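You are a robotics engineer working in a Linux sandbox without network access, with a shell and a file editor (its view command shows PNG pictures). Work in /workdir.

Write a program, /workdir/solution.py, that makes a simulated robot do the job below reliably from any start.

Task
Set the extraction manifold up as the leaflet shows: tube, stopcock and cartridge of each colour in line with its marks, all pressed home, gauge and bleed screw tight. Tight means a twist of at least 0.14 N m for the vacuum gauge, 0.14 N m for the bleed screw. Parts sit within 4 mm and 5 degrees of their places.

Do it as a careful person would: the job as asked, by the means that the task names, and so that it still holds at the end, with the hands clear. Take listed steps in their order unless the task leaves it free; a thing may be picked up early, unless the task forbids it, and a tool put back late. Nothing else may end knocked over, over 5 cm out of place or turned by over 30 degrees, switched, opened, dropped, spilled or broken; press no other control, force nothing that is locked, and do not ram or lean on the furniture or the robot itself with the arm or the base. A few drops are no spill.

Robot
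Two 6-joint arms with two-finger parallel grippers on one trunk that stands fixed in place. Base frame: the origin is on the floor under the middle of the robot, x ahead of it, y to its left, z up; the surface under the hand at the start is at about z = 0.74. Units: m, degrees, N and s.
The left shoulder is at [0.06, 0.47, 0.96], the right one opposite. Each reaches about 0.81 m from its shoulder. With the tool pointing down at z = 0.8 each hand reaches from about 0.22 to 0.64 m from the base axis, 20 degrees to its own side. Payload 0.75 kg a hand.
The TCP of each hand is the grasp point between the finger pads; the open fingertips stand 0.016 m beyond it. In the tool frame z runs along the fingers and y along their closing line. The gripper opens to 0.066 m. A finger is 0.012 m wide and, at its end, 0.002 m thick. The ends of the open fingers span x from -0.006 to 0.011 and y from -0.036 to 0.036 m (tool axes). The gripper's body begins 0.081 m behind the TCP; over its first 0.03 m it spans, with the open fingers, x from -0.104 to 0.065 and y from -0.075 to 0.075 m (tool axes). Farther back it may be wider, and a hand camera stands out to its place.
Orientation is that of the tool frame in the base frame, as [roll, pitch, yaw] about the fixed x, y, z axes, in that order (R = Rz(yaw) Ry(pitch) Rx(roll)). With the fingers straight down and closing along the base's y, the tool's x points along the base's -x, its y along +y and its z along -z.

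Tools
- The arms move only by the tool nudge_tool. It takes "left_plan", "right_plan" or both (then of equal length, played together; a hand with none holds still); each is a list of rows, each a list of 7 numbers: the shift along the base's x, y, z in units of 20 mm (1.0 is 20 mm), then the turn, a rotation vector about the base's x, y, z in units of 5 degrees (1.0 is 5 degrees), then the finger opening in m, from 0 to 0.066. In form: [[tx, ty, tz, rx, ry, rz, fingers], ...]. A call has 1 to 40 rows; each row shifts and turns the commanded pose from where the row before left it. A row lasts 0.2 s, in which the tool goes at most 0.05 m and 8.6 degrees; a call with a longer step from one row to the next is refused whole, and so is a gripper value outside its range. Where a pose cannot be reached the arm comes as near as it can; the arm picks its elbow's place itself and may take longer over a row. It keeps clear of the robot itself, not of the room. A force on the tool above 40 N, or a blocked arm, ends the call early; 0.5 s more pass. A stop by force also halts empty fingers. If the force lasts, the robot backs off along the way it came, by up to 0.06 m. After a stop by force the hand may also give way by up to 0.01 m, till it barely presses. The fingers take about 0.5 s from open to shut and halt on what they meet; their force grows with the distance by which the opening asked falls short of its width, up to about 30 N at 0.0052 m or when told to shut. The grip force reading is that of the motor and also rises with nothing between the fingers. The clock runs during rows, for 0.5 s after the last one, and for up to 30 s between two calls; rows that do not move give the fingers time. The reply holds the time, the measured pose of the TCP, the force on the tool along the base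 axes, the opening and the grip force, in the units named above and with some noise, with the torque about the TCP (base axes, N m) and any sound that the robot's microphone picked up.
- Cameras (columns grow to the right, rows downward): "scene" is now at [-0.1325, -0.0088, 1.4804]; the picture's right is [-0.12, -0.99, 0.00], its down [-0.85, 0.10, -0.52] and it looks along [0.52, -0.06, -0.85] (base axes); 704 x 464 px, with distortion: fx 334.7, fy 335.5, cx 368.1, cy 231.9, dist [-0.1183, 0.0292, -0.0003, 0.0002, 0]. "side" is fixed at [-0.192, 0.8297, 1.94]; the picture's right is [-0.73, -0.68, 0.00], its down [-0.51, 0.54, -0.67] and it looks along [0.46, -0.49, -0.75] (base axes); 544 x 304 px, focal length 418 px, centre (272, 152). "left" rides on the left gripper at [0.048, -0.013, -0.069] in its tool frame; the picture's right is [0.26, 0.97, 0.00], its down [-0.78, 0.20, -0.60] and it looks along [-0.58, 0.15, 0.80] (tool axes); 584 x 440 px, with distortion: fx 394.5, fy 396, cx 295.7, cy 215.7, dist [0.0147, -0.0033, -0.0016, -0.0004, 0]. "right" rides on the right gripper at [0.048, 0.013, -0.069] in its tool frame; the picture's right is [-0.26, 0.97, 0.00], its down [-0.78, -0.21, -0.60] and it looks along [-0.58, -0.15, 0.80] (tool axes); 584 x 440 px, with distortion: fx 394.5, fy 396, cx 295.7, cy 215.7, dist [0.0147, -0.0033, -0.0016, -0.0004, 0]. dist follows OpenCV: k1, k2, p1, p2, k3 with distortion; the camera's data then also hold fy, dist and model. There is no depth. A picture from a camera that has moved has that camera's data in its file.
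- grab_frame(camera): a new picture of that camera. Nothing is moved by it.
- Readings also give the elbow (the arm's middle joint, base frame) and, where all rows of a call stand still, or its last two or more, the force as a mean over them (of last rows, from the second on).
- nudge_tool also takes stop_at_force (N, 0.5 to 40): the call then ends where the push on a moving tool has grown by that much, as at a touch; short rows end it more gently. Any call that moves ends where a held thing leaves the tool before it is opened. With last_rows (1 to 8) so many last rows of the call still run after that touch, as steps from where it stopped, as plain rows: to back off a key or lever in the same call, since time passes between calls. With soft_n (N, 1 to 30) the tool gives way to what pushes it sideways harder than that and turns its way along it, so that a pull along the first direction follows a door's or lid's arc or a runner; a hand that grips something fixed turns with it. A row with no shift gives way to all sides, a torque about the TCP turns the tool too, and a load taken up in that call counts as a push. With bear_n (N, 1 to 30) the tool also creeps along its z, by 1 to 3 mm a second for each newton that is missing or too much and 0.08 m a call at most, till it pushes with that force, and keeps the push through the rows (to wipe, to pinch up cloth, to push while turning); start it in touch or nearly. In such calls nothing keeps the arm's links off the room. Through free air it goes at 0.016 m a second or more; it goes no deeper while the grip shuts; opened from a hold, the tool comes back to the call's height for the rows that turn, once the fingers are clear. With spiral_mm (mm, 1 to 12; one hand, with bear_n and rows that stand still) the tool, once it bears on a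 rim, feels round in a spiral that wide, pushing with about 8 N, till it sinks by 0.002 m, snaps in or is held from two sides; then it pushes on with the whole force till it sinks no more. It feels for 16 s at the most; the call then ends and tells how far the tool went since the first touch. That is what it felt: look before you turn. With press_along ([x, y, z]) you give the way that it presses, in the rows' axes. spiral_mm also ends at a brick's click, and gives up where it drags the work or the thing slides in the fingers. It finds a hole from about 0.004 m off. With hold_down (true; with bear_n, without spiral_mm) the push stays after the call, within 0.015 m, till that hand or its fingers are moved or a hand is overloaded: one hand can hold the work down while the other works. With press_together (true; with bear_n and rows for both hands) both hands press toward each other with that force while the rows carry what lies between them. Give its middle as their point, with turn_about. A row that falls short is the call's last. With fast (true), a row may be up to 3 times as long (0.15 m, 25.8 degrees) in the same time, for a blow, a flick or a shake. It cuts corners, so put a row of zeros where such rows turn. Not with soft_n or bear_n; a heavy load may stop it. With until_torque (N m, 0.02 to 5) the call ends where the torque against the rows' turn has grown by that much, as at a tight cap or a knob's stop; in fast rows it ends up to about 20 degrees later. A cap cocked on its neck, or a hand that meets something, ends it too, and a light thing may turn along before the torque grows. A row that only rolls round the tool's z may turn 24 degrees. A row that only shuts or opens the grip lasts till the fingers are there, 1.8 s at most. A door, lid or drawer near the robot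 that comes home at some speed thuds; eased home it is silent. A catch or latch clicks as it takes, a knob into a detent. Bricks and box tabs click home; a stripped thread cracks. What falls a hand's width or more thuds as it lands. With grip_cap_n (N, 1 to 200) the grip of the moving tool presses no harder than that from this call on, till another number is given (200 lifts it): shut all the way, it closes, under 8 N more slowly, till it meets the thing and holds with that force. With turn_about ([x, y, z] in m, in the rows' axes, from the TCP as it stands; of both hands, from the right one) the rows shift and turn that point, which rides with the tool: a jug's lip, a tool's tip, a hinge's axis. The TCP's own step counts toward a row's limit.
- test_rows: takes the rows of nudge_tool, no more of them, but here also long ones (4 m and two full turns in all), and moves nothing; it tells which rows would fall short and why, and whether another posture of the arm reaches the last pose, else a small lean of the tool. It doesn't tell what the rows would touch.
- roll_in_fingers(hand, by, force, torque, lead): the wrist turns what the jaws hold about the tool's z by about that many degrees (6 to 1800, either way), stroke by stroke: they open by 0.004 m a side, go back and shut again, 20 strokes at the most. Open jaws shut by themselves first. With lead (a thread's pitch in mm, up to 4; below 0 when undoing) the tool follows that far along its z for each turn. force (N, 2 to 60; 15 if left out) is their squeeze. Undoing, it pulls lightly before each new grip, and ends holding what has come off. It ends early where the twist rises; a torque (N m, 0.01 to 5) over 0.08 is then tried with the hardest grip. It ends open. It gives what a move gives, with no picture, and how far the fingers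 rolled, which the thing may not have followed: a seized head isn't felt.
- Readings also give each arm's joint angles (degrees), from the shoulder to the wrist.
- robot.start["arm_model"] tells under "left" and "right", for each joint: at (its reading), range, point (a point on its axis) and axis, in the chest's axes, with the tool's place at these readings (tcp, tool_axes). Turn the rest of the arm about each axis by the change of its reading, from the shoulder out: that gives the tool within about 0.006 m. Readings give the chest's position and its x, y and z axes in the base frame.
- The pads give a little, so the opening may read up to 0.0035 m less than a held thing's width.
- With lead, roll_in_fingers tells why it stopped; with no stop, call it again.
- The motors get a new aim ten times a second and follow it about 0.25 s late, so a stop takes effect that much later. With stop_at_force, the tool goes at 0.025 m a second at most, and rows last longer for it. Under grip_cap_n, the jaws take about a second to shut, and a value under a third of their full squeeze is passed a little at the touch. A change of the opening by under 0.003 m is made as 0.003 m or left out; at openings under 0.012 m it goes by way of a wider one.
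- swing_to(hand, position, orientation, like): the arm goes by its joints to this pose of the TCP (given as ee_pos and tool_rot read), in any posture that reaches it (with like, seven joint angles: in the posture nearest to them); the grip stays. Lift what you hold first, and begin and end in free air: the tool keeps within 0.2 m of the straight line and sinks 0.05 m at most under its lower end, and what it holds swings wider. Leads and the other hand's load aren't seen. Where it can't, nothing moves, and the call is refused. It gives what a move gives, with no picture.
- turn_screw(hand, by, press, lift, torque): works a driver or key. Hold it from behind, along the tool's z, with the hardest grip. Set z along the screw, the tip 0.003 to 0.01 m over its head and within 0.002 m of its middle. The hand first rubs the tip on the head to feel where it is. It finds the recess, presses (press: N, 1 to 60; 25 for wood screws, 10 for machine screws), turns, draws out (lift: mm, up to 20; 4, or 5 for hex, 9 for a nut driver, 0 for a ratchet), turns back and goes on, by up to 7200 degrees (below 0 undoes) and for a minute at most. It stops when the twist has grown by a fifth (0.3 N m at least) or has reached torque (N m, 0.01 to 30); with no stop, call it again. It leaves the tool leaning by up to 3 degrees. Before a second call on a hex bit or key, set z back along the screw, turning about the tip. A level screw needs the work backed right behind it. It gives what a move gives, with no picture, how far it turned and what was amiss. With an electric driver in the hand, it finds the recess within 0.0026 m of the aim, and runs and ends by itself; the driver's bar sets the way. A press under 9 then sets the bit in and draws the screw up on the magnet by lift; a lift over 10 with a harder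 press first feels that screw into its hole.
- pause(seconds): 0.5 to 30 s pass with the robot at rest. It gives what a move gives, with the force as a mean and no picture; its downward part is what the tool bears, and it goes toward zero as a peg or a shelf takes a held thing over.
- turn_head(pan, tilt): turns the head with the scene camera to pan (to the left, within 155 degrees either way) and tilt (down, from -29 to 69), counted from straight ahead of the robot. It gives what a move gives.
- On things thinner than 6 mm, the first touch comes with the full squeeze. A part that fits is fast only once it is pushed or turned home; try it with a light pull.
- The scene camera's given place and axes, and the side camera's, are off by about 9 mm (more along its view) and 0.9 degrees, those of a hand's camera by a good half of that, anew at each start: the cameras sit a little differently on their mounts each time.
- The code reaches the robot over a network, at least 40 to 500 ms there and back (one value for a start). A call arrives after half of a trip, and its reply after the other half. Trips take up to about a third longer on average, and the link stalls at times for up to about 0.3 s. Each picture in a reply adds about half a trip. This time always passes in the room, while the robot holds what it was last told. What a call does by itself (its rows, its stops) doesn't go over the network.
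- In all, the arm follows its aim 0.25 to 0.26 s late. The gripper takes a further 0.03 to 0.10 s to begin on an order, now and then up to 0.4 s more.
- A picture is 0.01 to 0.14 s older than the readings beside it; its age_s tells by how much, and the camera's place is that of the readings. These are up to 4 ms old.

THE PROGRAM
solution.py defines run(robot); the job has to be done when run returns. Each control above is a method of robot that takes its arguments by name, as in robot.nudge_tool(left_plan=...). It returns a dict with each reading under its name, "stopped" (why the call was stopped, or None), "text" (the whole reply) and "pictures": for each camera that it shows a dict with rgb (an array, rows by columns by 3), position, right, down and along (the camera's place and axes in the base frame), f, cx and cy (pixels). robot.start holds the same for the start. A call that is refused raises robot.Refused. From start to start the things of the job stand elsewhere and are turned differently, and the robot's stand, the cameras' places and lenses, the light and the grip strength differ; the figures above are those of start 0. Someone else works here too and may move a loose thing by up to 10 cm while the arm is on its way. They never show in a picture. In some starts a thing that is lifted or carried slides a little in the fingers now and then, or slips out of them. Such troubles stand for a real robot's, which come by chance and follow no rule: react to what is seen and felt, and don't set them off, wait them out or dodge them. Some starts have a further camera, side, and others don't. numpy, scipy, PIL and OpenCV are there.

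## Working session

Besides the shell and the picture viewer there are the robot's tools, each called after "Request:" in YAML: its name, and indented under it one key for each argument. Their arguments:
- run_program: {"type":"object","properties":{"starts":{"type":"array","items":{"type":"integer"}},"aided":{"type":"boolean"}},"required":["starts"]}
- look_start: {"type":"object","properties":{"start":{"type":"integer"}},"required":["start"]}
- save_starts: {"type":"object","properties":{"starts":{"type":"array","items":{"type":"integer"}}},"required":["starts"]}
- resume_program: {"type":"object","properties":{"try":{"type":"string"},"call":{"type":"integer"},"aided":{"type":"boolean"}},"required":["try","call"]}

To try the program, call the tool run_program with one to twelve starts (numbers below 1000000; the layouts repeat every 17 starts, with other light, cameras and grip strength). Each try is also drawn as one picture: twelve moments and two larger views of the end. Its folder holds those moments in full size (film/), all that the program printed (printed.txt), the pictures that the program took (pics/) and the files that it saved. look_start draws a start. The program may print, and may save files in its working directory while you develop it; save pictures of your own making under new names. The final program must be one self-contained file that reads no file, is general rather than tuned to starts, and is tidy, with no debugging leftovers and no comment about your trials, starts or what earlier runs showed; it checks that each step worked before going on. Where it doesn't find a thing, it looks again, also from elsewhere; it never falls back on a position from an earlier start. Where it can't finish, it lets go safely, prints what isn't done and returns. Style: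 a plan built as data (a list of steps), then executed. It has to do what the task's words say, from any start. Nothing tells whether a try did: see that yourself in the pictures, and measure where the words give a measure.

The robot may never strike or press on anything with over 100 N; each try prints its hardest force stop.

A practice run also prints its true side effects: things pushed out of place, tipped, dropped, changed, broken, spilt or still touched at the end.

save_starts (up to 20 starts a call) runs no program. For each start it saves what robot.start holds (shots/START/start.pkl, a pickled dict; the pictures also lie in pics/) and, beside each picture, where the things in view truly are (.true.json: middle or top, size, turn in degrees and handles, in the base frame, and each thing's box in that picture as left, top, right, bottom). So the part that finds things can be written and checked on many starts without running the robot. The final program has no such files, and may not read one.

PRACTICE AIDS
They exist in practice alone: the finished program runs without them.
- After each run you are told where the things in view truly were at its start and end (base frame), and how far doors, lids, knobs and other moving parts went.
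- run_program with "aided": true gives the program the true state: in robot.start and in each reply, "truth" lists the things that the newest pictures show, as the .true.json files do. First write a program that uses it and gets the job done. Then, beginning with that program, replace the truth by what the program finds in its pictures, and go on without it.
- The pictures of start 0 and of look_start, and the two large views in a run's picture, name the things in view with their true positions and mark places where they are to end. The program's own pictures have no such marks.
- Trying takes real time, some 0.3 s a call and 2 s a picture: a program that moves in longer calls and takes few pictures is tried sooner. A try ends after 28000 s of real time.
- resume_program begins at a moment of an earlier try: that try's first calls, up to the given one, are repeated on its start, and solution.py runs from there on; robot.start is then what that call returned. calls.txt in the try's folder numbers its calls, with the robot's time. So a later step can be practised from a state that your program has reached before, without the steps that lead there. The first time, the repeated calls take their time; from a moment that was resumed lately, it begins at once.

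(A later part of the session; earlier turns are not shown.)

```bash
cd /workdir/dev && cat p9_plan.py p10_fitter.py
```

```text
# ----------------------------------------------------------------------------------------------
# Choosing grasps, and where the tank should stand
# ----------------------------------------------------------------------------------------------

PAD = np.array([2, 0, 6]) * MM
# How high a thing is taken, how wide it is there and how far the fingers open for it (mm); from which
# sides (None if it is round) and with what tilts; how high over its seat it meets the mouth (mm).
Handling = namedtuple("Handling", "height width opening headings tilts entry")
HANDLING = {
    "carrier": Handling(54, 38, 56, (0, 180), (0, 8, 16, 24, -8, -16, -24), 89),
    "tube": Handling(67, 16, 25, None, (0, 8, 16, 24), 48),
    "lid": Handling(51, 26, 44, (0, 180), (0, 10, 20, 30, -10, -20, -30), 27),
    "gauge": Handling(30, 40, 54, None, (0, 10, 20, 30, 40), 1.5),
    "bleed screw": Handling(26, 25.4, 40, None, (0, 10, 20, 30, 40), 1.5),
    "stopcock": Handling(29, 12, 23, (90, 78, 102, 65, 115, -90, -65, -115), (0, 10, 20, 28, 35), 8),
    "cartridge": Handling(58, 15.3, 26, None, (0, 10, 20, 28, 35, 42), 8),
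}
HOVER = 30 * MM
# How much further than usual the pads go past a stopcock's axis, to keep off its handle.
OFF_HANDLE = 2.5 * MM
# Where the open tank may be taken by a wall: x, y, heading, the most tilt, and what a metre of way costs there.
Wall = namedtuple("Wall", "x y heading tilt price")
LONG_WALLS = [Wall(x * way, y, 90 - 90 * way, 40 if x == -100 else 28, 1 + abs(x) / 25)
              for x in (-100, -55, 0, 55, 100) for y in (-36, 36) for way in (1, -1)]
END_WALLS = [Wall(x, 0, heading, 40, 7) for x in (-137, 137) for heading in (90, -90)]
WALL_HEIGHT, REGRASP = 88, 0.3


def held_at(point, heading, tilt):
    """The tool's pose when its pads hold the point (mm)."""
    return tool_pose(np.array(point) * MM, heading, tilt) @ pose(-PAD)


def grips_for(kind):
    """The tool's poses in a thing's axes, each with a cost for being awkward."""
    handling = HANDLING[kind]
    for heading in handling.headings or (0,):
        for tilt in handling.tilts:
            grip, awkward = held_at((0, 0, handling.height), heading, tilt), 0.15 * (tilt / 40) ** 2 + 0.05 * (tilt < 0)
            if kind == "stopcock":
                awkward += abs(wrap(heading - 90)) / 1000
                if heading > 0:
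                    grip = pose(apply(planar(0, 0, heading), (OFF_HANDLE, 0, 0))) @ grip
            yield grip, awkward


class Stands:
    """Places and directions that a thing may have on the bench, as arrays that broadcast."""

    def __init__(self, x, y, yaw, limit=STRETCH):
        self.x, self.y, self.yaw, self.limit = x, y, yaw, limit

    @classmethod
    def at(cls, frame):
        return cls(*frame[:2, 3], yaw_of(frame))

    def place(self, point):
        cos, sin = np.cos(np.radians(self.yaw)), np.sin(np.radians(self.yaw))
        return self.x + cos * point[0] - sin * point[1], self.y + sin * point[0] + cos * point[1]

    def strain(self, hand, seat, grip, is_round=False, most_roll=150):
        """What it costs the hand to hold a thing at that seat of each stand; infinite if it cannot."""
        wrist = grip @ pose(-UP * hand.linkage.hand)
        x, y, z = hand.linkage.shoulder
        xs, ys = self.place((seat if is_round else seat @ wrist)[:3, 3])
        away = np.hypot(xs - x, ys - y) + is_round * wrist[0, 3]
        stretch = np.hypot(away, BENCH + (seat @ wrist)[2, 3] - z) / (hand.linkage.upper + hand.linkage.fore)
        roll = 0 if is_round else wrap(np.degrees(np.arctan2(ys - y, xs - x)) - self.yaw - heading_of(seat @ grip))
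        return np.where((stretch < self.limit) & (np.abs(roll) < most_roll), stretch_cost(stretch), np.inf)

    def room(self, free):
        """How far the tank at each stand is from the nearest place on the map that is not free."""
        distances = cv2.distanceTransform(np.pad(free, 1), cv2.DIST_L2, 5)[1:-1, 1:-1]
        distances = (distances - cv2.distanceTransform(1 - free, cv2.DIST_L2, 5)) * MAP_CELL
        least = np.inf
        for point in product(np.linspace(-0.14, 0.14, 13), (-0.039, 0, 0.039)):
            cells = [np.rint((v - corner) / MAP_CELL).astype(int).clip(0, count - 1)
                     for v, corner, count in zip(self.place(point), MAP_CENTRE - MAP_REACH, free.shape)]
            least = np.minimum(least, distances[cells[0], cells[1]])
        return least


def footprints(things, margin=0.0):
    """The cells of the map that the things stand on."""
    covered = np.zeros(np.rint(2 * MAP_REACH / MAP_CELL).astype(int), np.uint8)
    for thing in things:
        cells = (apply(thing.frame, thing.outline(margin))[:, :2] - MAP_CENTRE + MAP_REACH) / MAP_CELL
        cv2.fillConvexPoly(covered, np.rint(cells[:, ::-1] * 16).astype(np.int32), 1, shift=4)
    return covered


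class Errand(namedtuple("Errand", "kind source part target seat")):
    """A thing or a part of one (then source is its rack) that goes to a seat, given in the target's axes."""

    @property
    def name(self):
        return f"{self.part.colour} {self.kind}" if self.kind in BANDS else self.kind

    @property
    def start(self):
        """Where it is, in its source's axes."""
        return self.source.seat(self.part) if self.part else np.eye(4)

    @property
    def entry(self):
        return HANDLING[self.kind].entry * MM

    def effort(self, hands, stands):
        """What the errand costs, at best, with the tank at each stand."""
        handling, best = HANDLING[self.kind], np.inf
        is_round, over = handling.headings is None, lift(self.entry + HOVER + STACKING[self.target.name]) @ self.seat
        for hand, (grip, awkward) in product(hands, grips_for(self.kind)):
            fetch = Stands.at(self.source.frame).strain(hand, lift(0.04) @ self.start, grip, is_round)
            if np.isfinite(fetch):
                best = np.minimum(best, fetch + awkward + stands.strain(hand, over, grip, is_round))
        if self.part in (GAUGE, BLEED):
            upright = held_at((0, 0, handling.height), 0, 0)
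            best = best + np.minimum(*[2 * stands.strain(hand, over, upright, True) for hand in hands])
        return best


class Stations:
    """Plans the moves of the open tank, on a grid of stands that has its present one in it."""

    def __init__(self, bench, hands):
        self.bench, self.hands = bench, hands
        (x, y), yaw = bench.tank.frame[:2, 3], yaw_of(bench.tank.frame)
        xs, ys = [v + 0.02 * np.arange(min(round((low - v) / 0.02), 0), max(round((high - v) / 0.02), 0) + 1)
                  for v, low, high in ((x, 0.26, 0.62), (y, -0.24, 0.24))]
        self.shape = (36, len(xs), len(ys))
        self.here = [np.ravel_multi_index((k, np.abs(xs - x).argmin(), np.abs(ys - y).argmin()), self.shape)
                     for k in (0, 18)]
        limit = np.full(self.shape, STRETCH - 0.02)
        limit.flat[self.here] = STRETCH
        self.stands = Stands(xs[:, None], ys, yaw + 10.0 * np.arange(36)[:, None, None], limit)

    def frame(self, index):
        k, i, j = np.unravel_index(index, self.shape)
        return planar(self.stands.x[i, 0], self.stands.y[j], self.stands.yaw[k, 0, 0], BENCH)

    def next_move(self, phases):
        """Each phase is a list of errands. Returns whether the tank is better taken the other way round,
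        and the first move as (hand, wall, frames), which is None if it may stay."""
        bench, costs = self.bench, 0.0
        ground = cv2.erode(bench.bare, np.ones((5, 5)))
        for index in reversed(range(len(phases))):
            gone = [errand.source for phase in phases[:index] for errand in phase if not errand.part]
            obstacles = [t for t in bench.things if t not in bench.tank.stack and t not in gone]
            room = self.stands.room(ground & ~footprints(obstacles) | footprints([bench.tank]))
            empty = bench.carrier in obstacles
            costs, leads, holds = self._spread(costs + self._cost(phases[index], room), room, LONG_WALLS + END_WALLS * empty)
        node = min(self.here[:1 + empty], key=lambda here: costs.flat[here])
        if not np.isfinite(costs.flat[node]):
            raise Trouble("there is no way to bring the tank within reach")
        turned, node, count, frames = node != self.here[0], leads[node], costs.size, []
        hold = holds[node // count - 1] if node >= count else None
        while node >= count:
            frames.append(self.frame(node % count))
            node = leads[node]
        return turned, hold and (*hold, frames)

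    def _cost(self, errands, room):
        """The cost of a phase at each stand; the hands need some room round the racks they take from."""
        cost = 0.3 * ramp(room, 0.02, -0.01) ** 2
        for kind in {errand.kind for errand in errands}:
            alike = sorted((e for e in errands if e.kind == kind), key=lambda e: e.seat[0, 3])
            cost = cost + np.maximum(*[e.effort(self.hands, self.stands) for e in (alike[0], alike[-1])])
            if alike[0].part:
                apart = self.stands.room(1 - footprints([alike[0].source]))
                cost = cost + 0.4 * ramp(apart, 0.04 if kind == "tube" else 0.08, 0) ** 2
        return cost

    def _spread(self, goal_costs, room, walls):
        """The least cost from each stand on, by way of holds on the tank's walls and the moves they allow.
        Nodes are the stands, first with no hold and then with each; leads gives the next node on the way."""
        count, cells = goal_costs.size, np.arange(goal_costs.size).reshape(self.shape)
        toll = np.where(room > -0.015, 1 + 60 * ramp(room, 0.025, -0.015) ** 3, np.inf)
        holds, edges = [], []
        for hand, wall in product(self.hands, walls):
            grip = held_at((wall.x, wall.y, WALL_HEIGHT + 15), wall.heading, wall.tilt)
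            strain = self.stands.strain(hand, np.eye(4), grip, most_roll=115)
            rate = (toll * (wall.price + 3 * strain)).ravel()
            holds.append((hand, wall))
            first, able = len(holds) * count, np.flatnonzero(np.isfinite(rate))
            edges += [(able + first, able, REGRASP + strain.flat[able]), (able, able + first, np.full(len(able), 1e-6))]
            for step in ((1, 0, 0), (0, 1, 0), (0, 0, 1), (0, 1, 1), (0, 1, -1)):
                others = np.roll(np.pad(cells, ((0, 0), (1, 1), (1, 1)), constant_values=-1), step, (0, 1, 2))
                others = others[:, 1:-1, 1:-1].ravel()[able]
                joined = (others >= 0) & np.isfinite(rate[others])
                ends = able[joined], others[joined]
                weights = 0.01 * np.linalg.norm(step) * (rate[ends[0]] + rate[ends[1]])
                edges += [(ends[0] + first, ends[1] + first, weights), (ends[1] + first, ends[0] + first, weights)]
        goal, goals = (len(holds) + 1) * count, np.flatnonzero(np.isfinite(goal_costs))
        edges.append((np.full(len(goals), goal), goals, goal_costs.flat[goals] + 1e-6))
        sources, targets, weights = map(np.concatenate, zip(*edges))
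        costs, leads = dijkstra(csr_matrix((weights, (sources, targets)), (goal + 1, goal + 1)), indices=goal,
                                return_predecessors=True)
        return costs[:count].reshape(self.shape), np.where(leads == goal, -1, leads), holds


def errands_for(bench):
    """For each kind of thing, the errands that are still to be done."""
    seats = {"tube": (bench.carrier, 4), "gauge": (bench.lid, THREAD_START), "bleed screw": (bench.lid, THREAD_START),
             "stopcock": (bench.lid, 42), "cartridge": (bench.lid, 70)}
    errands = {kind: [] for kind in HANDLING}
    for thing in (bench.carrier, bench.lid):
        if thing not in bench.tank.stack:
            errands[thing.name].append(Errand(thing.name, thing, None, bench.tank, lift(STACKING[thing.name])))
    for rack in bench.racks:
        for part in rack.holds:
            target, z = seats[part.kind]
            x = (COLOURS.index(part.colour) - 2) * PORT_PITCH if part.kind in BANDS else THREAD_X * (1 - 2 * (part == GAUGE))
            errands[part.kind].append(Errand(part.kind, rack, part, target, pose((x * MM, 0, z * MM))))
    return errands
# ----------------------------------------------------------------------------------------------
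# Fetching and fitting
# ----------------------------------------------------------------------------------------------

# One way to do an errand: the thing's pose in its source's and its target's axes, and the tool's in its own.
Choice = namedtuple("Choice", "cost hand errand start seat grip")
LIGHT_PRESSES, FIRM_PRESSES = (6, 11), (11, 16, 20, 24, 28, 32)
# The twist (N m, beyond the wrist's friction) that ends a stroke, that is aimed at, and that will do.
SNUG, TIGHT, TIGHT_ENOUGH = 0.15, 0.24, 0.17
# The camera looks forward past the fingertips, so it sees more of what is below from a little way back.
STEP_BACK = pose((20 * MM, 0, -5 * MM))


class Fitter(Hand):
    """A hand that takes things from their places and fits them."""

    choice = None

    def best_turn(self, errand, thing, place, grip, rise):
        """What it costs to hold the errand's thing at a place on another, and that place turned as is best."""
        handling, points = HANDLING[errand.kind], hand_points(HANDLING[errand.kind].opening * MM)
        best = (np.inf, place)
        for angle in (0,) if handling.headings else range(0, 360, 15):
            turned = place @ planar(0, 0, angle)
            tool = thing.frame @ turned @ grip
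            cost = max(self.strain(tool), self.strain(lift(rise) @ tool))
            if cost < best[0] and errand.part:
                cost += 0.6 * ramp(self.clearance([tool, lift(0.02) @ tool], points), 6 * MM, -2 * MM) ** 2
            best = min(best, (cost, turned), key=lambda option: option[0])
        return best

    def best_seat(self, errand, grip):
        return self.best_turn(errand, errand.target, errand.seat, grip, errand.entry + HOVER / 2)

    def choose(self, errand):
        """The best way for this hand to do an errand."""
        choices, start = [], errand.start
        with errand.source.lacking(errand.part):
            for grip, awkward in grips_for(errand.kind):
                fetch, turned = self.best_turn(errand, errand.source, start, grip, 0.04)
                fit, seat = self.best_seat(errand, grip)
                choices.append(Choice(awkward + fetch + fit, self, errand, turned, seat, grip))
        return min(choices, key=lambda choice: choice.cost)

    def approach(self, thing, goal, focus, heights, point):
        """Comes down toward the pose goal() by the given heights over it, with a look at the thing from each."""
        self.travel(self.within_reach(lift(heights[0]) @ goal() @ STEP_BACK))
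        self.look(thing, focus, FIRST_LOOK)
        for height, within in zip(heights[1:], (4 * MM, 1.3 * MM)):
            for attempt in range(5):
                self.go(lift(height) @ goal(), within=within, step=10 * MM, point=point)
                self.look(thing, focus)
                if self.miss(lift(height) @ goal(), point) < within * (1 + 0.3 * attempt):
                    break
            else:
                raise Trouble(f"the {self.side} hand does not get into line with the {thing.name}")

    def holds(self, width):
        return abs(self.width + 1.5 * MM - width * MM) < 3 * MM

    def close_on(self, name, width):
        opening = self.opening
        self.grip(0)
        if not self.holds(width):
            self.grip(opening)
            raise Trouble(f"the {name} is not between the fingers")

    def rise(self, height=0.05):
        self.go(self.within_reach(lift(height) @ self.tool), step=10 * MM, within=12 * MM)

    def lower(self, target):
        """Goes gently down to a pose that something may keep it from."""
        self.glide(target, step=5 * MM, free=False)

    def let_go(self, opening, height=0.05):
        self.grip(opening)
        self.load = self.choice = None
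        self.rise(height)

    def fetch(self, choice):
        errand, source, handling = choice.errand, choice.errand.source, HANDLING[choice.errand.kind]
        focus = apply(choice.start @ choice.grip, PAD)
        self.opening = handling.opening * MM
        self.approach(source, lambda: source.frame @ choice.start @ choice.grip, focus, (0.065, 0.035, 0), PAD)
        grip = inverse(self.tool) @ source.frame @ choice.start
        self.close_on(errand.name, handling.width)
        if errand.part:
            model = Model(part_solids(errand.part))
            del source.holds[errand.part]
        else:
            model, source.frame = source.model, None
        self.load, self.choice = Load(model, grip, grip), choice
        self.rise()
        self.regard_load(self.picture())

    def load_over(self, frame):
        """How high the load is over the given pose."""
        self.regard_load(self.picture())
        log('load', fmt(inverse(frame) @ self.tool @ self.load.grip), 'slid', fmt(self.choice.grip @ self.load.grip))  #D
        return (self.tool @ self.load.grip - frame)[2, 3]

    def insert(self, target, seat, entry, push_fit=False):
        """Lowers the part in the hand into its hole, presses it home if it is a push fit, and leaves it there."""
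        errand = self.choice.errand

        def goal():
            return target.frame @ seat @ inverse(self.load.grip)

        heights = entry + np.array([HOVER, 15 * MM, 4 * MM])
        self.approach(target, goal, seat[:3, 3] + UP * entry, heights, self.load.grip[:3, 3])
        log('over', fmt(inverse(target.frame @ seat) @ self.tool @ self.load.grip)); rel(target.name, errand.name)  #D
        self.snapped = False
        if entry > 20 * MM:
            self.lower(lift(entry - 12 * MM) @ goal())
            if self.load_over(target.frame @ seat) > entry - 4 * MM:
                raise Trouble(f"the {errand.name} did not find its hole")
        self.lower(lift(-1.5 * MM) @ goal())
        if push_fit:
            self.press(*LIGHT_PRESSES)
        if not self.snapped and self.load_over(target.frame @ seat) > 4.5 * MM:
            raise Trouble(f"the {errand.name} did not go into its hole")
        if push_fit and not self.snapped:
            self.press(*FIRM_PRESSES)
            if not self.snapped:
                raise Trouble(f"the {errand.name} did not snap home")
        target.holds[errand.part] = tuple(seat[[0, 2], 3] / MM)
        self.let_go(HANDLING[errand.kind].opening * MM, 0.025)
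        self.check_part(target, errand.part)
        rel(target.name, errand.name)  #D
        self.rise(0.025)

    def check_part(self, thing, part):
        """How a part stands to its seat."""
        picture, seat = self.picture(), thing.seat(part)
        fit = Fit(picture, thing.model, self.scene(thing.model), thing.frame, pivot=seat[:3, 3], **NEXT_LOOK)
        if sound(fit):
            self.settle(thing, fit.frame, seat[:3, 3])
            picture.frame = self.tool @ self.mount
        with thing.lacking(part):
            fit = Fit(picture, Model(part_solids(part)), self.scene(None), thing.frame @ seat, (1, 1, 4, 2, 2, 8),
                      searches=(24, 10, 6, 4))
        log('CHECK', part.kind, fmt(inverse(thing.frame @ seat) @ fit.frame), 's%.2f' % fit.support)  #D
        if fit.support < 0.3:
            raise Trouble(f"the {part.kind} is not in its place")
        return inverse(thing.frame @ seat) @ fit.frame

    def tighten(self, lid, part):
        """Turns a screw that stands in its thread, stroke by stroke, until it is tight."""
        handling, x = HANDLING[part.kind], lid.holds[part][0]
        heading = self.bearing(apply(lid.frame, (x * MM, 0, 0))) + 80 - yaw_of(lid.frame)
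        grip = tool_pose(UP * (handling.height + 5) * MM, heading)

        def goal():
            return lid.frame @ lid.seat(part) @ grip

        self.opening, frictions = handling.opening * MM, []
        self.approach(lid, goal, apply(lid.seat(part), UP * 0.03), (0.06, 0.03, 0), PAD)
        for _ in range(24):
            self.close_on(part.kind, handling.width)
            stopped, twist = self.roll(range(4, 161, 4), force=2, until_torque=SNUG)
            friction = np.median(frictions or [0.06])
            log('STROKE %.2f' % twist, 'z%.1f' % lid.holds[part][1], bool(stopped))  #D
            if stopped or twist > friction + SNUG:
                tight = self.nip(friction) > TIGHT_ENOUGH
            else:
                tight, frictions = False, frictions + [twist]
            self.grip(handling.opening * MM)
            self.go(goal(), within=1.5 * MM)
            lid.holds[part] = (x, lid.holds[part][1] + 0.7 * self.check_part(lid, part)[2, 3] / MM)
            if tight and lid.holds[part][1] < THREAD_END + 2.5:
                lid.holds[part] = (x, THREAD_END)
                return self.rise()
            if self.miss(goal()) > 1.5 * MM:
                self.go(goal(), within=1.5 * MM)
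        raise Trouble(f"the {part.kind} does not come tight")

    def nip(self, friction):
        """Turns on in small steps; returns the twist that the screw has taken."""
        twists = []
        while len(twists) < 3 or len(twists) < 9 and np.mean(twists[-3:]) < TIGHT:
            twists.append(self.roll([3] * 3)[1] - friction)
        log('NIP', np.round(twists, 2), 'friction %.2f' % friction)  #D
        return np.mean(twists[-3:])

    def limb(self, tool):
        """Points along the gripper and the forearm."""
        body, wrist = apply(tool, [-UP * 0.09, -UP * self.linkage.hand])
        return np.vstack([np.linspace(body, wrist, 4), np.linspace(wrist, self.linkage.shoulder + UP * 0.25, 8)])

    def viewpoints(self, thing, height, distances, shunned=None):
        """Poses from which all of a thing shows, the best first; they keep away from the shunned points."""
        place, rated = thing.frame[:3, 3] + UP * height, []
        for swing, tilt, distance in product(range(-60, 61, 20), (30, 20, 10), distances):
            heading = self.bearing(place) + swing
            view = self.view(place, heading, tilt, distance)
            cost = self.strain(view) + abs(swing) / 250 - tilt / 100 + distance
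            cost += 0.4 * np.cos(np.radians(heading - yaw_of(thing.frame))) ** 2
            if shunned is not None and cdist(self.limb(view), shunned).min() < 0.25:
                continue
            if np.isfinite(cost):
                rated.append((cost, heading, view))
        while rated:
            _, heading, view = min(rated, key=lambda rating: rating[0])
            rated = [rating for rating in rated if abs(rating[1] - heading) > 1]
            yield view

    def seek(self, thing):
        """Where a thing is, from a view of all of it."""
        if not self.load:
            self.opening = WIDEST
        for view in islice(self.viewpoints(thing, 0.04, (0.3, 0.34)), 3):
            self.travel(view, within=10 * MM)
            fit = self.find(self.picture(), thing)
            if fit:
                return fit.frame
        raise Lost(thing)

    def inspect(self, thing):
        self.settle(thing, self.seek(thing))

    def watch(self, holder, tank):
        """From where it is, sees how the other hand's load stands to the tank, and places the tank on the
        map by that. Tells whether it saw both."""
        picture, (model, grip, _) = self.picture(), holder.load
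        grasp, rim = fingers(holder.width), UP * TANK_RIM * MM
        load = Fit(picture, model, self.scene(None) + [(grasp, holder.tool)], holder.tool @ grip,
                   (5, 5, 5, 1.5, 1.5, 2), inverse(grip)[:3, 3], (20, 8, 4))
        others = [(model, load.frame), (grasp, load.frame @ inverse(grip))]
        fit = sound(load) and self.find(picture, tank, rim, FIRST_LOOK, others)
        if fit: log('link', (load.change[:3] * 1e3).round(1), 'rel', fmt(inverse(fit.frame) @ load.frame)); rel('tank', holder.choice.errand.kind)  #D
        if fit and holder.settle(tank, holder.tool @ grip @ inverse(load.frame) @ fit.frame, rim) > MOVED:
            raise Moved("the tank has moved")
        return bool(fit)

    def shift_tank(self, tank, wall, frames):
        """Takes the open tank by a wall and carries it, just off the bench, through the frames."""
        frames = [tank.frame] + frames[1:]
        grips = [held_at((wall.x, wall.y, WALL_HEIGHT), wall.heading, tilt) for tilt in np.linspace(0, wall.tilt, 5)]
        grip = min(grips, key=lambda grip: 0.1 * (1 + grip[2, 2]) / 0.25 + max(
            stretch_cost(self.stretch(lift(0.02) @ frame @ grip)) for frame in frames))
        self.opening = 26 * MM
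        self.travel(self.within_reach(lift(0.06) @ tank.frame @ grip @ STEP_BACK))
        marker = tank.stack[-1]
        fit = Fit(self.picture(), marker.model, self.scene(marker.model), marker.frame, **FIRST_LOOK)
        if fit.support < 0.5 or self.settle(marker, fit.frame) > MOVED:
            raise Lost(marker)
        self.go(lift(0.025) @ tank.frame @ grip, step=10 * MM, within=3 * MM)
        self.go(tank.frame @ grip, step=10 * MM)
        self.close_on("tank's wall", 6.5)
        self.glide(*[lift(0.02) @ frame @ grip for frame in frames], step=10 * MM, free=False)
        self.lower(frames[-1] @ grip)
        self.glide(self.tool, free=False)
        tank.move_to(self.tool @ inverse(grip))
        self.let_go(22 * MM)
        self.inspect(tank.stack[-1])
        log('goal', fmt(frames[-1]), 'tank', fmt(tank.frame)); truth('tank')  #D
```

```bash
cd /workdir/dev && cat p11_crew.py dbg.py drun.py mk.sh ed.py m.py dv.py
```

```text
# ----------------------------------------------------------------------------------------------
# The job
# ----------------------------------------------------------------------------------------------

PHASES = (("carrier",), ("tube",), ("lid", "gauge", "bleed screw", "stopcock", "cartridge"))
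# How the carrier and the lid are threaded into the tank, one corner first and then along its walls: how far
# that corner keeps from the end and from the side and how high it is over the rim (mm), then roll and pitch.
THREADING = ((8, 5, 12, 12, 3.5), (8, 5, -8, 12, 3.5), (-6, 5, -8, 12, 3.5), (-5, 5, -8, 12, 0),
             (-4, -2, -8, 12, 0), (-3, -1, -10, 0, 0), (0, 0, -18, 0, 0))
CARRIER_DROP = 20 * MM


def threading(ends, sides):
    """The poses of the carrier or lid on its way in, about the pose in which it meets the rim."""
    corner = np.array([132.5 * ends, 31.5 * sides, 0]) * MM
    return [pose(corner + np.array([-ends * x, -sides * y, z]) * MM,
                 turn(np.radians([-sides * roll, ends * pitch, 0]))) @ pose(-corner) for x, y, z, roll, pitch in THREADING]


class Crew:
    """Both hands, of which one works while the other is parked."""

    def __init__(self, robot):
        self.robot, self.bench = robot, Bench(robot)
        self.hands = [Fitter(robot, side, self.bench) for side in ("left", "right")]

    def other(self, hand):
        return self.hands[1 - self.hands.index(hand)]

    def engage(self, hand):
        self.other(hand).park()
        return hand

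    def nearest(self, thing):
        return min(self.hands, key=lambda hand: hand.distance(thing))

    def park(self):
        for hand in self.hands:
            hand.park()

    def find_things(self):
        bench = self.bench
        self.park()
        self.robot.turn_head(pan=0, tilt=45)
        bench.survey()
        survey = Survey(self.hands)
        sides = {thing: self.nearest(thing) for thing in (*bench.racks, bench.lid, bench.carrier)}
        for hand in map(self.engage, self.hands):
            own = [thing for thing, nearest in sides.items() if nearest is hand]
            for index, thing in enumerate(own):
                if thing in bench.racks:
                    own[index], seen = inspect_rack(hand, thing)
                    survey.record(hand, own[index], seen)
                else:
                    survey.record(hand, thing, hand.seek(thing))
            survey.circle(hand, min([t for t in own if t in bench.racks] or [bench.tank], key=hand.distance))
            survey.record(hand, bench.tank, hand.seek(bench.tank))
        for t in bench.things: log(t.name, fmt(t.frame))  #D

    def bring_tank(self, kind):
        """Moves the tank to where the hands reach it for a kind of errand, and for as many as can be after it."""
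        tank, first = self.bench.tank, [kind in phase for phase in PHASES].index(True)
        for _ in range(8):
            errands = errands_for(self.bench)
            phases = [[errand for kind in phase for errand in errands[kind]] for phase in PHASES[first:]]
            turned, move = Stations(self.bench, self.hands).next_move(phases)
            if turned:
                tank.frame = tank.frame @ planar(0, 0, 180)
            if not move:
                return
            hand, wall, frames = move
            log('MOVE', hand.side, tuple(wall), fmt(frames[0]), fmt(frames[-1]))  #D
            self.engage(hand).shift_tank(tank, wall, frames)
        raise Trouble("the tank does not get to where the hands reach it")

    def choose(self, errands):
        """The next of the errands, which is the one for the farthest seat, and the best way to do it."""
        shoulder = self.nearest(errands[0].source).linkage.shoulder
        errand = max(errands, key=lambda e: np.linalg.norm((e.target.frame @ e.seat)[:3, 3] - shoulder))
        return min((hand.choose(errand) for hand in self.hands), key=lambda choice: choice.cost)

    def fit(self, kind):
        """Fetches and fits all things of a kind."""
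        while True:
            checkpoint(self)  #D
            holder = next((hand for hand in self.hands if hand.load), None)
            if not holder:
                errands = errands_for(self.bench)[kind]
                if not errands:
                    return
                choice = self.choose(errands)
                if not np.isfinite(choice.cost):
                    self.bring_tank(kind)
                    choice = self.choose(errands)
                log('=====', choice.errand.name, choice.hand.side, 'cost %.2f' % choice.cost, 'tilt %.0f' % (180 - lean_of(choice.grip)), 'head %.0f' % heading_of(choice.grip), 'turns %.0f %.0f' % (yaw_of(choice.start), yaw_of(choice.seat)))  #D
                if not np.isfinite(choice.cost):
                    raise Trouble(f"no hand reaches both the {choice.errand.name} and its seat")
                holder = self.engage(choice.hand)
                holder.fetch(choice)
            self.deliver(holder)

    def deliver(self, holder):
        errand = holder.choice.errand
        cost, seat = holder.best_seat(errand, holder.choice.grip)
        if not np.isfinite(cost):
            raise Trouble(f"the seat of the {errand.name} is out of reach")
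        if errand.part:
            holder.insert(errand.target, seat, errand.entry, errand.kind in ("stopcock", "cartridge"))
        else:
            self.put_in_tank(holder, self.other(holder))

    def put_in_tank(self, holder, watcher):
        """One hand threads the carrier or the lid into the tank, which it hides from that hand's camera.
        The other hand watches."""
        errand = holder.choice.errand
        thing, tank = errand.source, errand.target

        def at(change):
            return tank.frame @ lift(errand.entry) @ errand.seat @ change @ inverse(holder.load.grip)

        def watch():
            holder.regard_load(holder.picture())
            while watcher.parked or not watcher.watch(holder, tank):
                view = next(views, None)
                if view is None:
                    raise Lost(tank)
                watcher.travel(view, within=10 * MM)

        way = min((threading(*corner) for corner in product((1, -1), repeat=2)), key=lambda way: holder.stretch(at(way[0])))
        views = watcher.viewpoints(tank, 0.09, (0.36, 0.4, 0.45), np.vstack([holder.limb(at(step)) for step in way]))
        watcher.opening = WIDEST
        self.engage(holder).travel(holder.within_reach(at(lift(0.04))))
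        watch()
        holder.go(at(lift(0.015) @ way[0]), step=15 * MM, within=4 * MM)
        watch()
        holder.go(at(way[0]), step=8 * MM, within=2 * MM)
        holder.glide(*map(at, way[1:]), step=4 * MM, free=False)
        watch()
        drop = CARRIER_DROP if thing is self.bench.carrier else 0
        holder.lower(at(lift(drop - errand.entry)))
        if holder.load_over(tank.frame @ errand.seat) > drop + 8 * MM or lean_of(holder.tool @ holder.load.grip) > 4:
            raise Trouble(f"the {thing.name} does not go into the tank")
        if not drop:
            holder.snapped = False
            holder.press(*LIGHT_PRESSES)
        thing.frame, thing.stack = tank.frame @ errand.seat, tank.stack
        tank.stack.append(thing)
        holder.let_go(holder.width + 6 * MM)
        holder.look(thing, manner=FIRST_LOOK)
        rel('tank', thing.name)  #D

    def screw_in(self, part):
        lid = self.bench.lid
        self.fit(part.kind)
        place = tool_pose(apply(lid.frame @ lid.seat(part), UP * 0.03), 0)
        self.engage(min(self.hands, key=lambda hand: hand.stretch(place))).tighten(lid, part)

    def recover(self, trouble):
        """Gets the hands clear after some trouble, and finds again what was lost."""
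        for hand in self.hands:
            if not hand.parked:
                hand.rise()
        if isinstance(trouble, Lost):
            thing = trouble.thing.stack[-1]
            free = [hand for hand in self.hands if not hand.load or hand.choice.errand.part]
            self.engage(min(free, key=lambda hand: hand.distance(thing))).inspect(thing)


PLAN = [
    ("find the things", Crew.find_things),
    ("bring the tank within reach for the carrier", Crew.bring_tank, "carrier"),
    ("set the carrier into the tank", Crew.fit, "carrier"),
    ("bring the tank within reach for the tubes", Crew.bring_tank, "tube"),
    ("put the tubes into the carrier", Crew.fit, "tube"),
    ("bring the tank within reach for the lid and its parts", Crew.bring_tank, "lid"),
    ("put the lid on", Crew.fit, "lid"),
    ("screw the gauge in", Crew.screw_in, GAUGE),
    ("screw the bleed screw in", Crew.screw_in, BLEED),
    ("press the stopcocks home", Crew.fit, "stopcock"),
    ("press the cartridges home", Crew.fit, "cartridge"),
    ("take the hands away", Crew.park),
]
import pickle as _pk, time as _time, os as _os, sys as _sys
np.set_printoptions(precision=3, suppress=True, linewidth=200)
_LOG = open('log.txt', 'w'); _REC = []; _S = {'n': 0, 'calls': 0, 'clock': 0.0, 'grabs': 0}
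def log(*a): _LOG.write('[%d %.0fs] ' % (_S['calls'], _S['clock']) + ' '.join(str(v) for v in a) + '\n'); _LOG.flush()
def rec(tag, r): _REC.append((tag, r))
def save(): _pk.dump(_REC, open('log.pkl', 'wb'))
def fmt(f): return '(%.1f %.1f %.1f|%.1f %.1f %.1f)' % (*f[:3, 3] * 1e3, *np.degrees(turn_vector(f[:3, :3])))
def _who():
    f, o = _sys._getframe(2), []
    while f and len(o) < 4:
        if f.f_code.co_name[0] not in '<_' and f.f_code.co_name not in ('send', 'glide', 'reach', 'run'): o.append(f.f_code.co_name)
        f = f.f_back
    return '<'.join(o)
_fit0 = Fit.__init__
def _fit(self, picture, model, others, guess, *a, **k):
    _fit0(self, picture, model, others, guess, *a, **k)
    if not hasattr(picture, 'n'): _S['n'] += 1; picture.n = _S['n']; picture.drawn = []
    m = self.matches; who = _who()
    log('   fit p%d %s s%.2f w%.2f d%.2f n%d ch' % (picture.n, who, self.support, self.weakest, self.doubt * 1e3, m.count), (self.change[:3] * 1e3).round(1), np.degrees(self.change[3:]).round(1))
    if 'read_rack' not in who: _REC.append(dict(n=picture.n, k=_S['grabs'] - 1, call=_S['calls'], who=who, frame=picture.frame.copy(), bench=picture.bench, model=model, others=others, guess=guess, a=a, kw=k, result=self.frame, truth=_S.get('last', {}).get('truth')))
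    if 'read_rack' in who and self.support < 0.75: return
    e, q = self._nearest(m.predict(self.frame), 1.0)
    picture.drawn.append((picture.project(apply(self.frame, m.points)), e, q))
    im = np.clip(picture.colours * picture.bench * (170 / picture.bench.mean()), 0, 255).astype('uint8')
    for px, e, q in picture.drawn:
        for p, ee, qq in zip(px, e, q):
            cv2.circle(im, tuple(int(v) for v in np.clip(p, -99, 999) * 16), 12, (0, 255, 0) if abs(ee) < 1.5 and qq > 0.12 else (255, 0, 0) if qq > 0.12 else (0, 200, 255), -1, cv2.LINE_AA, 4)
    im = np.ascontiguousarray(im[::-1, ::-1, ::-1]); cv2.putText(im, 'p%d c%d %s' % (picture.n, _S['calls'], who), (4, 14), 0, 0.42, (0, 255, 255), 1, cv2.LINE_AA)
    cv2.imwrite('p%03d.jpg' % picture.n, im, [1, 88])
Fit.__init__ = _fit
class Spy:
    def __init__(self, robot): self._r = robot
    def __getattr__(self, name):
        f = getattr(self._r, name)
        if name in ('start', 'Refused'): return f
        def call(*a, **k):
            r = f(*a, **k); _S['calls'] += 1; _S['clock'] = r.get('clock', _S['clock']); _S['last'] = r
            _S['grabs'] += name == 'grab_frame'
            if name != 'grab_frame':
                h = 'left' if 'left_plan' in k or k.get('hand') == 'left' else 'right'; rows = k.get(h + '_plan', [])
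                o = {x: v for x, v in k.items() if not x.endswith('plan')}
                extra = [l[:150] for l in dict.fromkeys(r['text'].split('\n')) if not l.startswith(('left_', 'right_', 'clock', 'chest', 'head', 'left joints', 'right joints', 'stops so far'))]
                log('   ', name[:5], h[0], len(rows), _who(), o or '', 'F', np.array(r[h + '_contact_force']), 'w%.1f' % (r[h + '_grip_width'] * 1e3), 'z%.1f' % (r[h + '_ee_pos'][2] * 1e3), *extra)
            return r
        return call
_glide0 = Arm.glide
def _glide(self, *t, **k):
    r = _glide0(self, *t, **k); e = self.tool[:3, 3] - t[-1][:3, 3]
    log('      miss', (e * 1e3).round(1), np.degrees(turn_vector(self.tool[:3, :3] @ t[-1][:3, :3].T)).round(1), *(('sag', np.degrees(self.sag).round(2), 'play', np.degrees(self.play).round(2)) if _S.get('kf') else ()))
    return r
Arm.glide = _glide
def truth(*names):
    for t in _S['last'].get('truth', []):
        if any(n in t['name'] for n in names): log('   TRUE', t['name'], *[t.get(k) for k in ('centre', 'yaw', 'tilt', 'foot_top_z')])

def rel(a, b):
    b = b.replace(' tube', ' collection')
    T = [[t for t in _S['last'].get('truth', []) if n in t['name']] for n in (a, b)]
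    if T[0] and T[1]:
        p, q = T[0][0], T[1][0]; f = planar(*p['centre'][:2], p['yaw'], BENCH)
        log('   TRUE', b, 'in', a, (apply(inverse(f), q['centre']) * 1e3).round(1), 'yaw', wrap(q['yaw'] - p['yaw']), 'tilts', p.get('tilt'), q.get('tilt'), 'foot', q['foot_top_z'], 'base', p['centre'], p['yaw'])
    else: log('   TRUE unseen', a, b)

class _P(_pk.Pickler):
    def persistent_id(self, o):
        if isinstance(o, Spy): return 'robot'
        if isinstance(o, type) and globals().get(o.__name__) is o: return o.__name__
def checkpoint(crew):
    _P(open('ck%d.pkl' % _S['calls'], 'wb')).dump((crew, dict(_S, last={})))
    log('CK', _S['calls'], 'step', _S['step'])
def run(robot):
    robot = Spy(robot); first = 0
    if RESUME:
        class U(_pk.Unpickler):
            def persistent_load(self, p): return robot if p == 'robot' else globals()[p]
        crew, s = U(open(RESUME, 'rb')).load(); _S.update(s, grabs=0); first = s['step']
    else: crew = Crew(robot)
    for i, (words, step, *args) in list(enumerate(PLAN))[first:LAST]:
        _S['step'] = i; log('######', i, words); checkpoint(crew)
        trouble = None
        for attempt in range(6):
            try:
                if trouble: crew.recover(trouble)
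                step(crew, *args); break
            except Trouble as t:
                trouble = t; log('TROUBLE', type(t).__name__, t, '@', _tb()); truth('tank')
                if 'STOP' in str(t) or any(h.load and not h.holds(HANDLING[h.choice.errand.kind].width) for h in crew.hands): print('dropped in', words); _dump(); return
            except Exception:
                log('CRASH', repr(_sys.exc_info()[1]), _tb()); print('crashed in', words); _dump(); return
        else: print('failed in', words, trouble); _dump(); return
    _dump(); log('DONE')
def _tb():
    import traceback; return '<'.join('%s:%d' % (f.name, f.lineno) for f in traceback.extract_tb(_sys.exc_info()[2])[:0:-1])
def _dump(): _P(open('fits.pkl', 'wb')).dump(_REC)
#!/bin/bash
# mk.sh parts... -> solution.py
cd /workdir/dev; python - "$@" <<'P'
import sys
open('/workdir/solution.py','w').write('\n\n\n'.join(open(p).read().strip('\n') for p in sys.argv[1:])+'\n')
P
python -m py_compile /workdir/solution.py
def sub(fn,a,b,n=1):
    s=open('/workdir/dev/'+fn).read(); assert a in s,(fn,a); open('/workdir/dev/'+fn,'w').write(s.replace(a,b) if n==0 else s.replace(a,b,n))
def cut(fn,a,b,new):
    s=open('/workdir/dev/'+fn).read(); i=s.index(a); j=s.index(b,i) if b else len(s); open('/workdir/dev/'+fn,'w').write(s[:i]+new+s[j:])
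# m.py run cols scale n n n ... : montage of overlay pictures -> /tmp/a.png
from dv import *
d=rundir(sys.argv[1]); sc=float(sys.argv[3])
sheet([cv2.resize(cv2.imread(d+'/p%03d.jpg'%int(n))[...,::-1],None,fx=sc,fy=sc,interpolation=cv2.INTER_AREA) for n in sys.argv[4:]],int(sys.argv[2]))
import pickle,glob,json,sys,time,numpy as np,cv2
from PIL import Image
np.set_printoptions(precision=3,suppress=True,linewidth=180)
def load(*parts,g=None):
    for p in parts: exec(compile(open('/workdir/dev/'+p).read(),p,'exec'),g)
def rundir(n): return sorted(glob.glob('/workdir/runs/%s*'%n))[-1]
def pics(n):
    out={}
    for t,r in pickle.load(open(rundir(n)+'/log.pkl','rb')):
        for c,p in r.get('pictures',{}).items(): out[t]=(c,p,r)
    return out
def overlay(pic,fits,sc=1,flip=True,tag=''):
    im=np.clip(pic.colours*pic.bench*(170/pic.bench.mean()),0,255).astype('uint8'); im=cv2.resize(im,None,fx=sc,fy=sc,interpolation=cv2.INTER_CUBIC)
    for ft in fits:
        m,f=ft.matches,ft.frame
        px=pic.project(m.points@f[:3,:3].T+f[:3,3]); e,qq=ft._nearest(m.predict(f),1.0)
        for p,ee,q in zip(px,e,qq):
            c=(0,255,0) if abs(ee)<1.5 and q>0.12 else ((255,0,0) if q>0.12 else (0,200,255))
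            cv2.circle(im,tuple(int(v) for v in ((p+0.5)*sc-0.5)*16),int(12*sc**.5),c,-1,cv2.LINE_AA,4)
    if flip: im=np.ascontiguousarray(im[::-1,::-1])
    cv2.putText(im,tag,(4,16),0,0.5,(255,255,0),1,cv2.LINE_AA)
    return im
def sheet(ims,cols,fn='/tmp/a.png'):
    h=max(i.shape[0] for i in ims);w=max(i.shape[1] for i in ims); M=np.zeros((h*((len(ims)+cols-1)//cols),w*cols,3),'uint8')
    for i,im in enumerate(ims): M[(i//cols)*h:(i//cols)*h+im.shape[0],(i%cols)*w:(i%cols)*w+im.shape[1]]=im
    Image.fromarray(M).save(fn)
```

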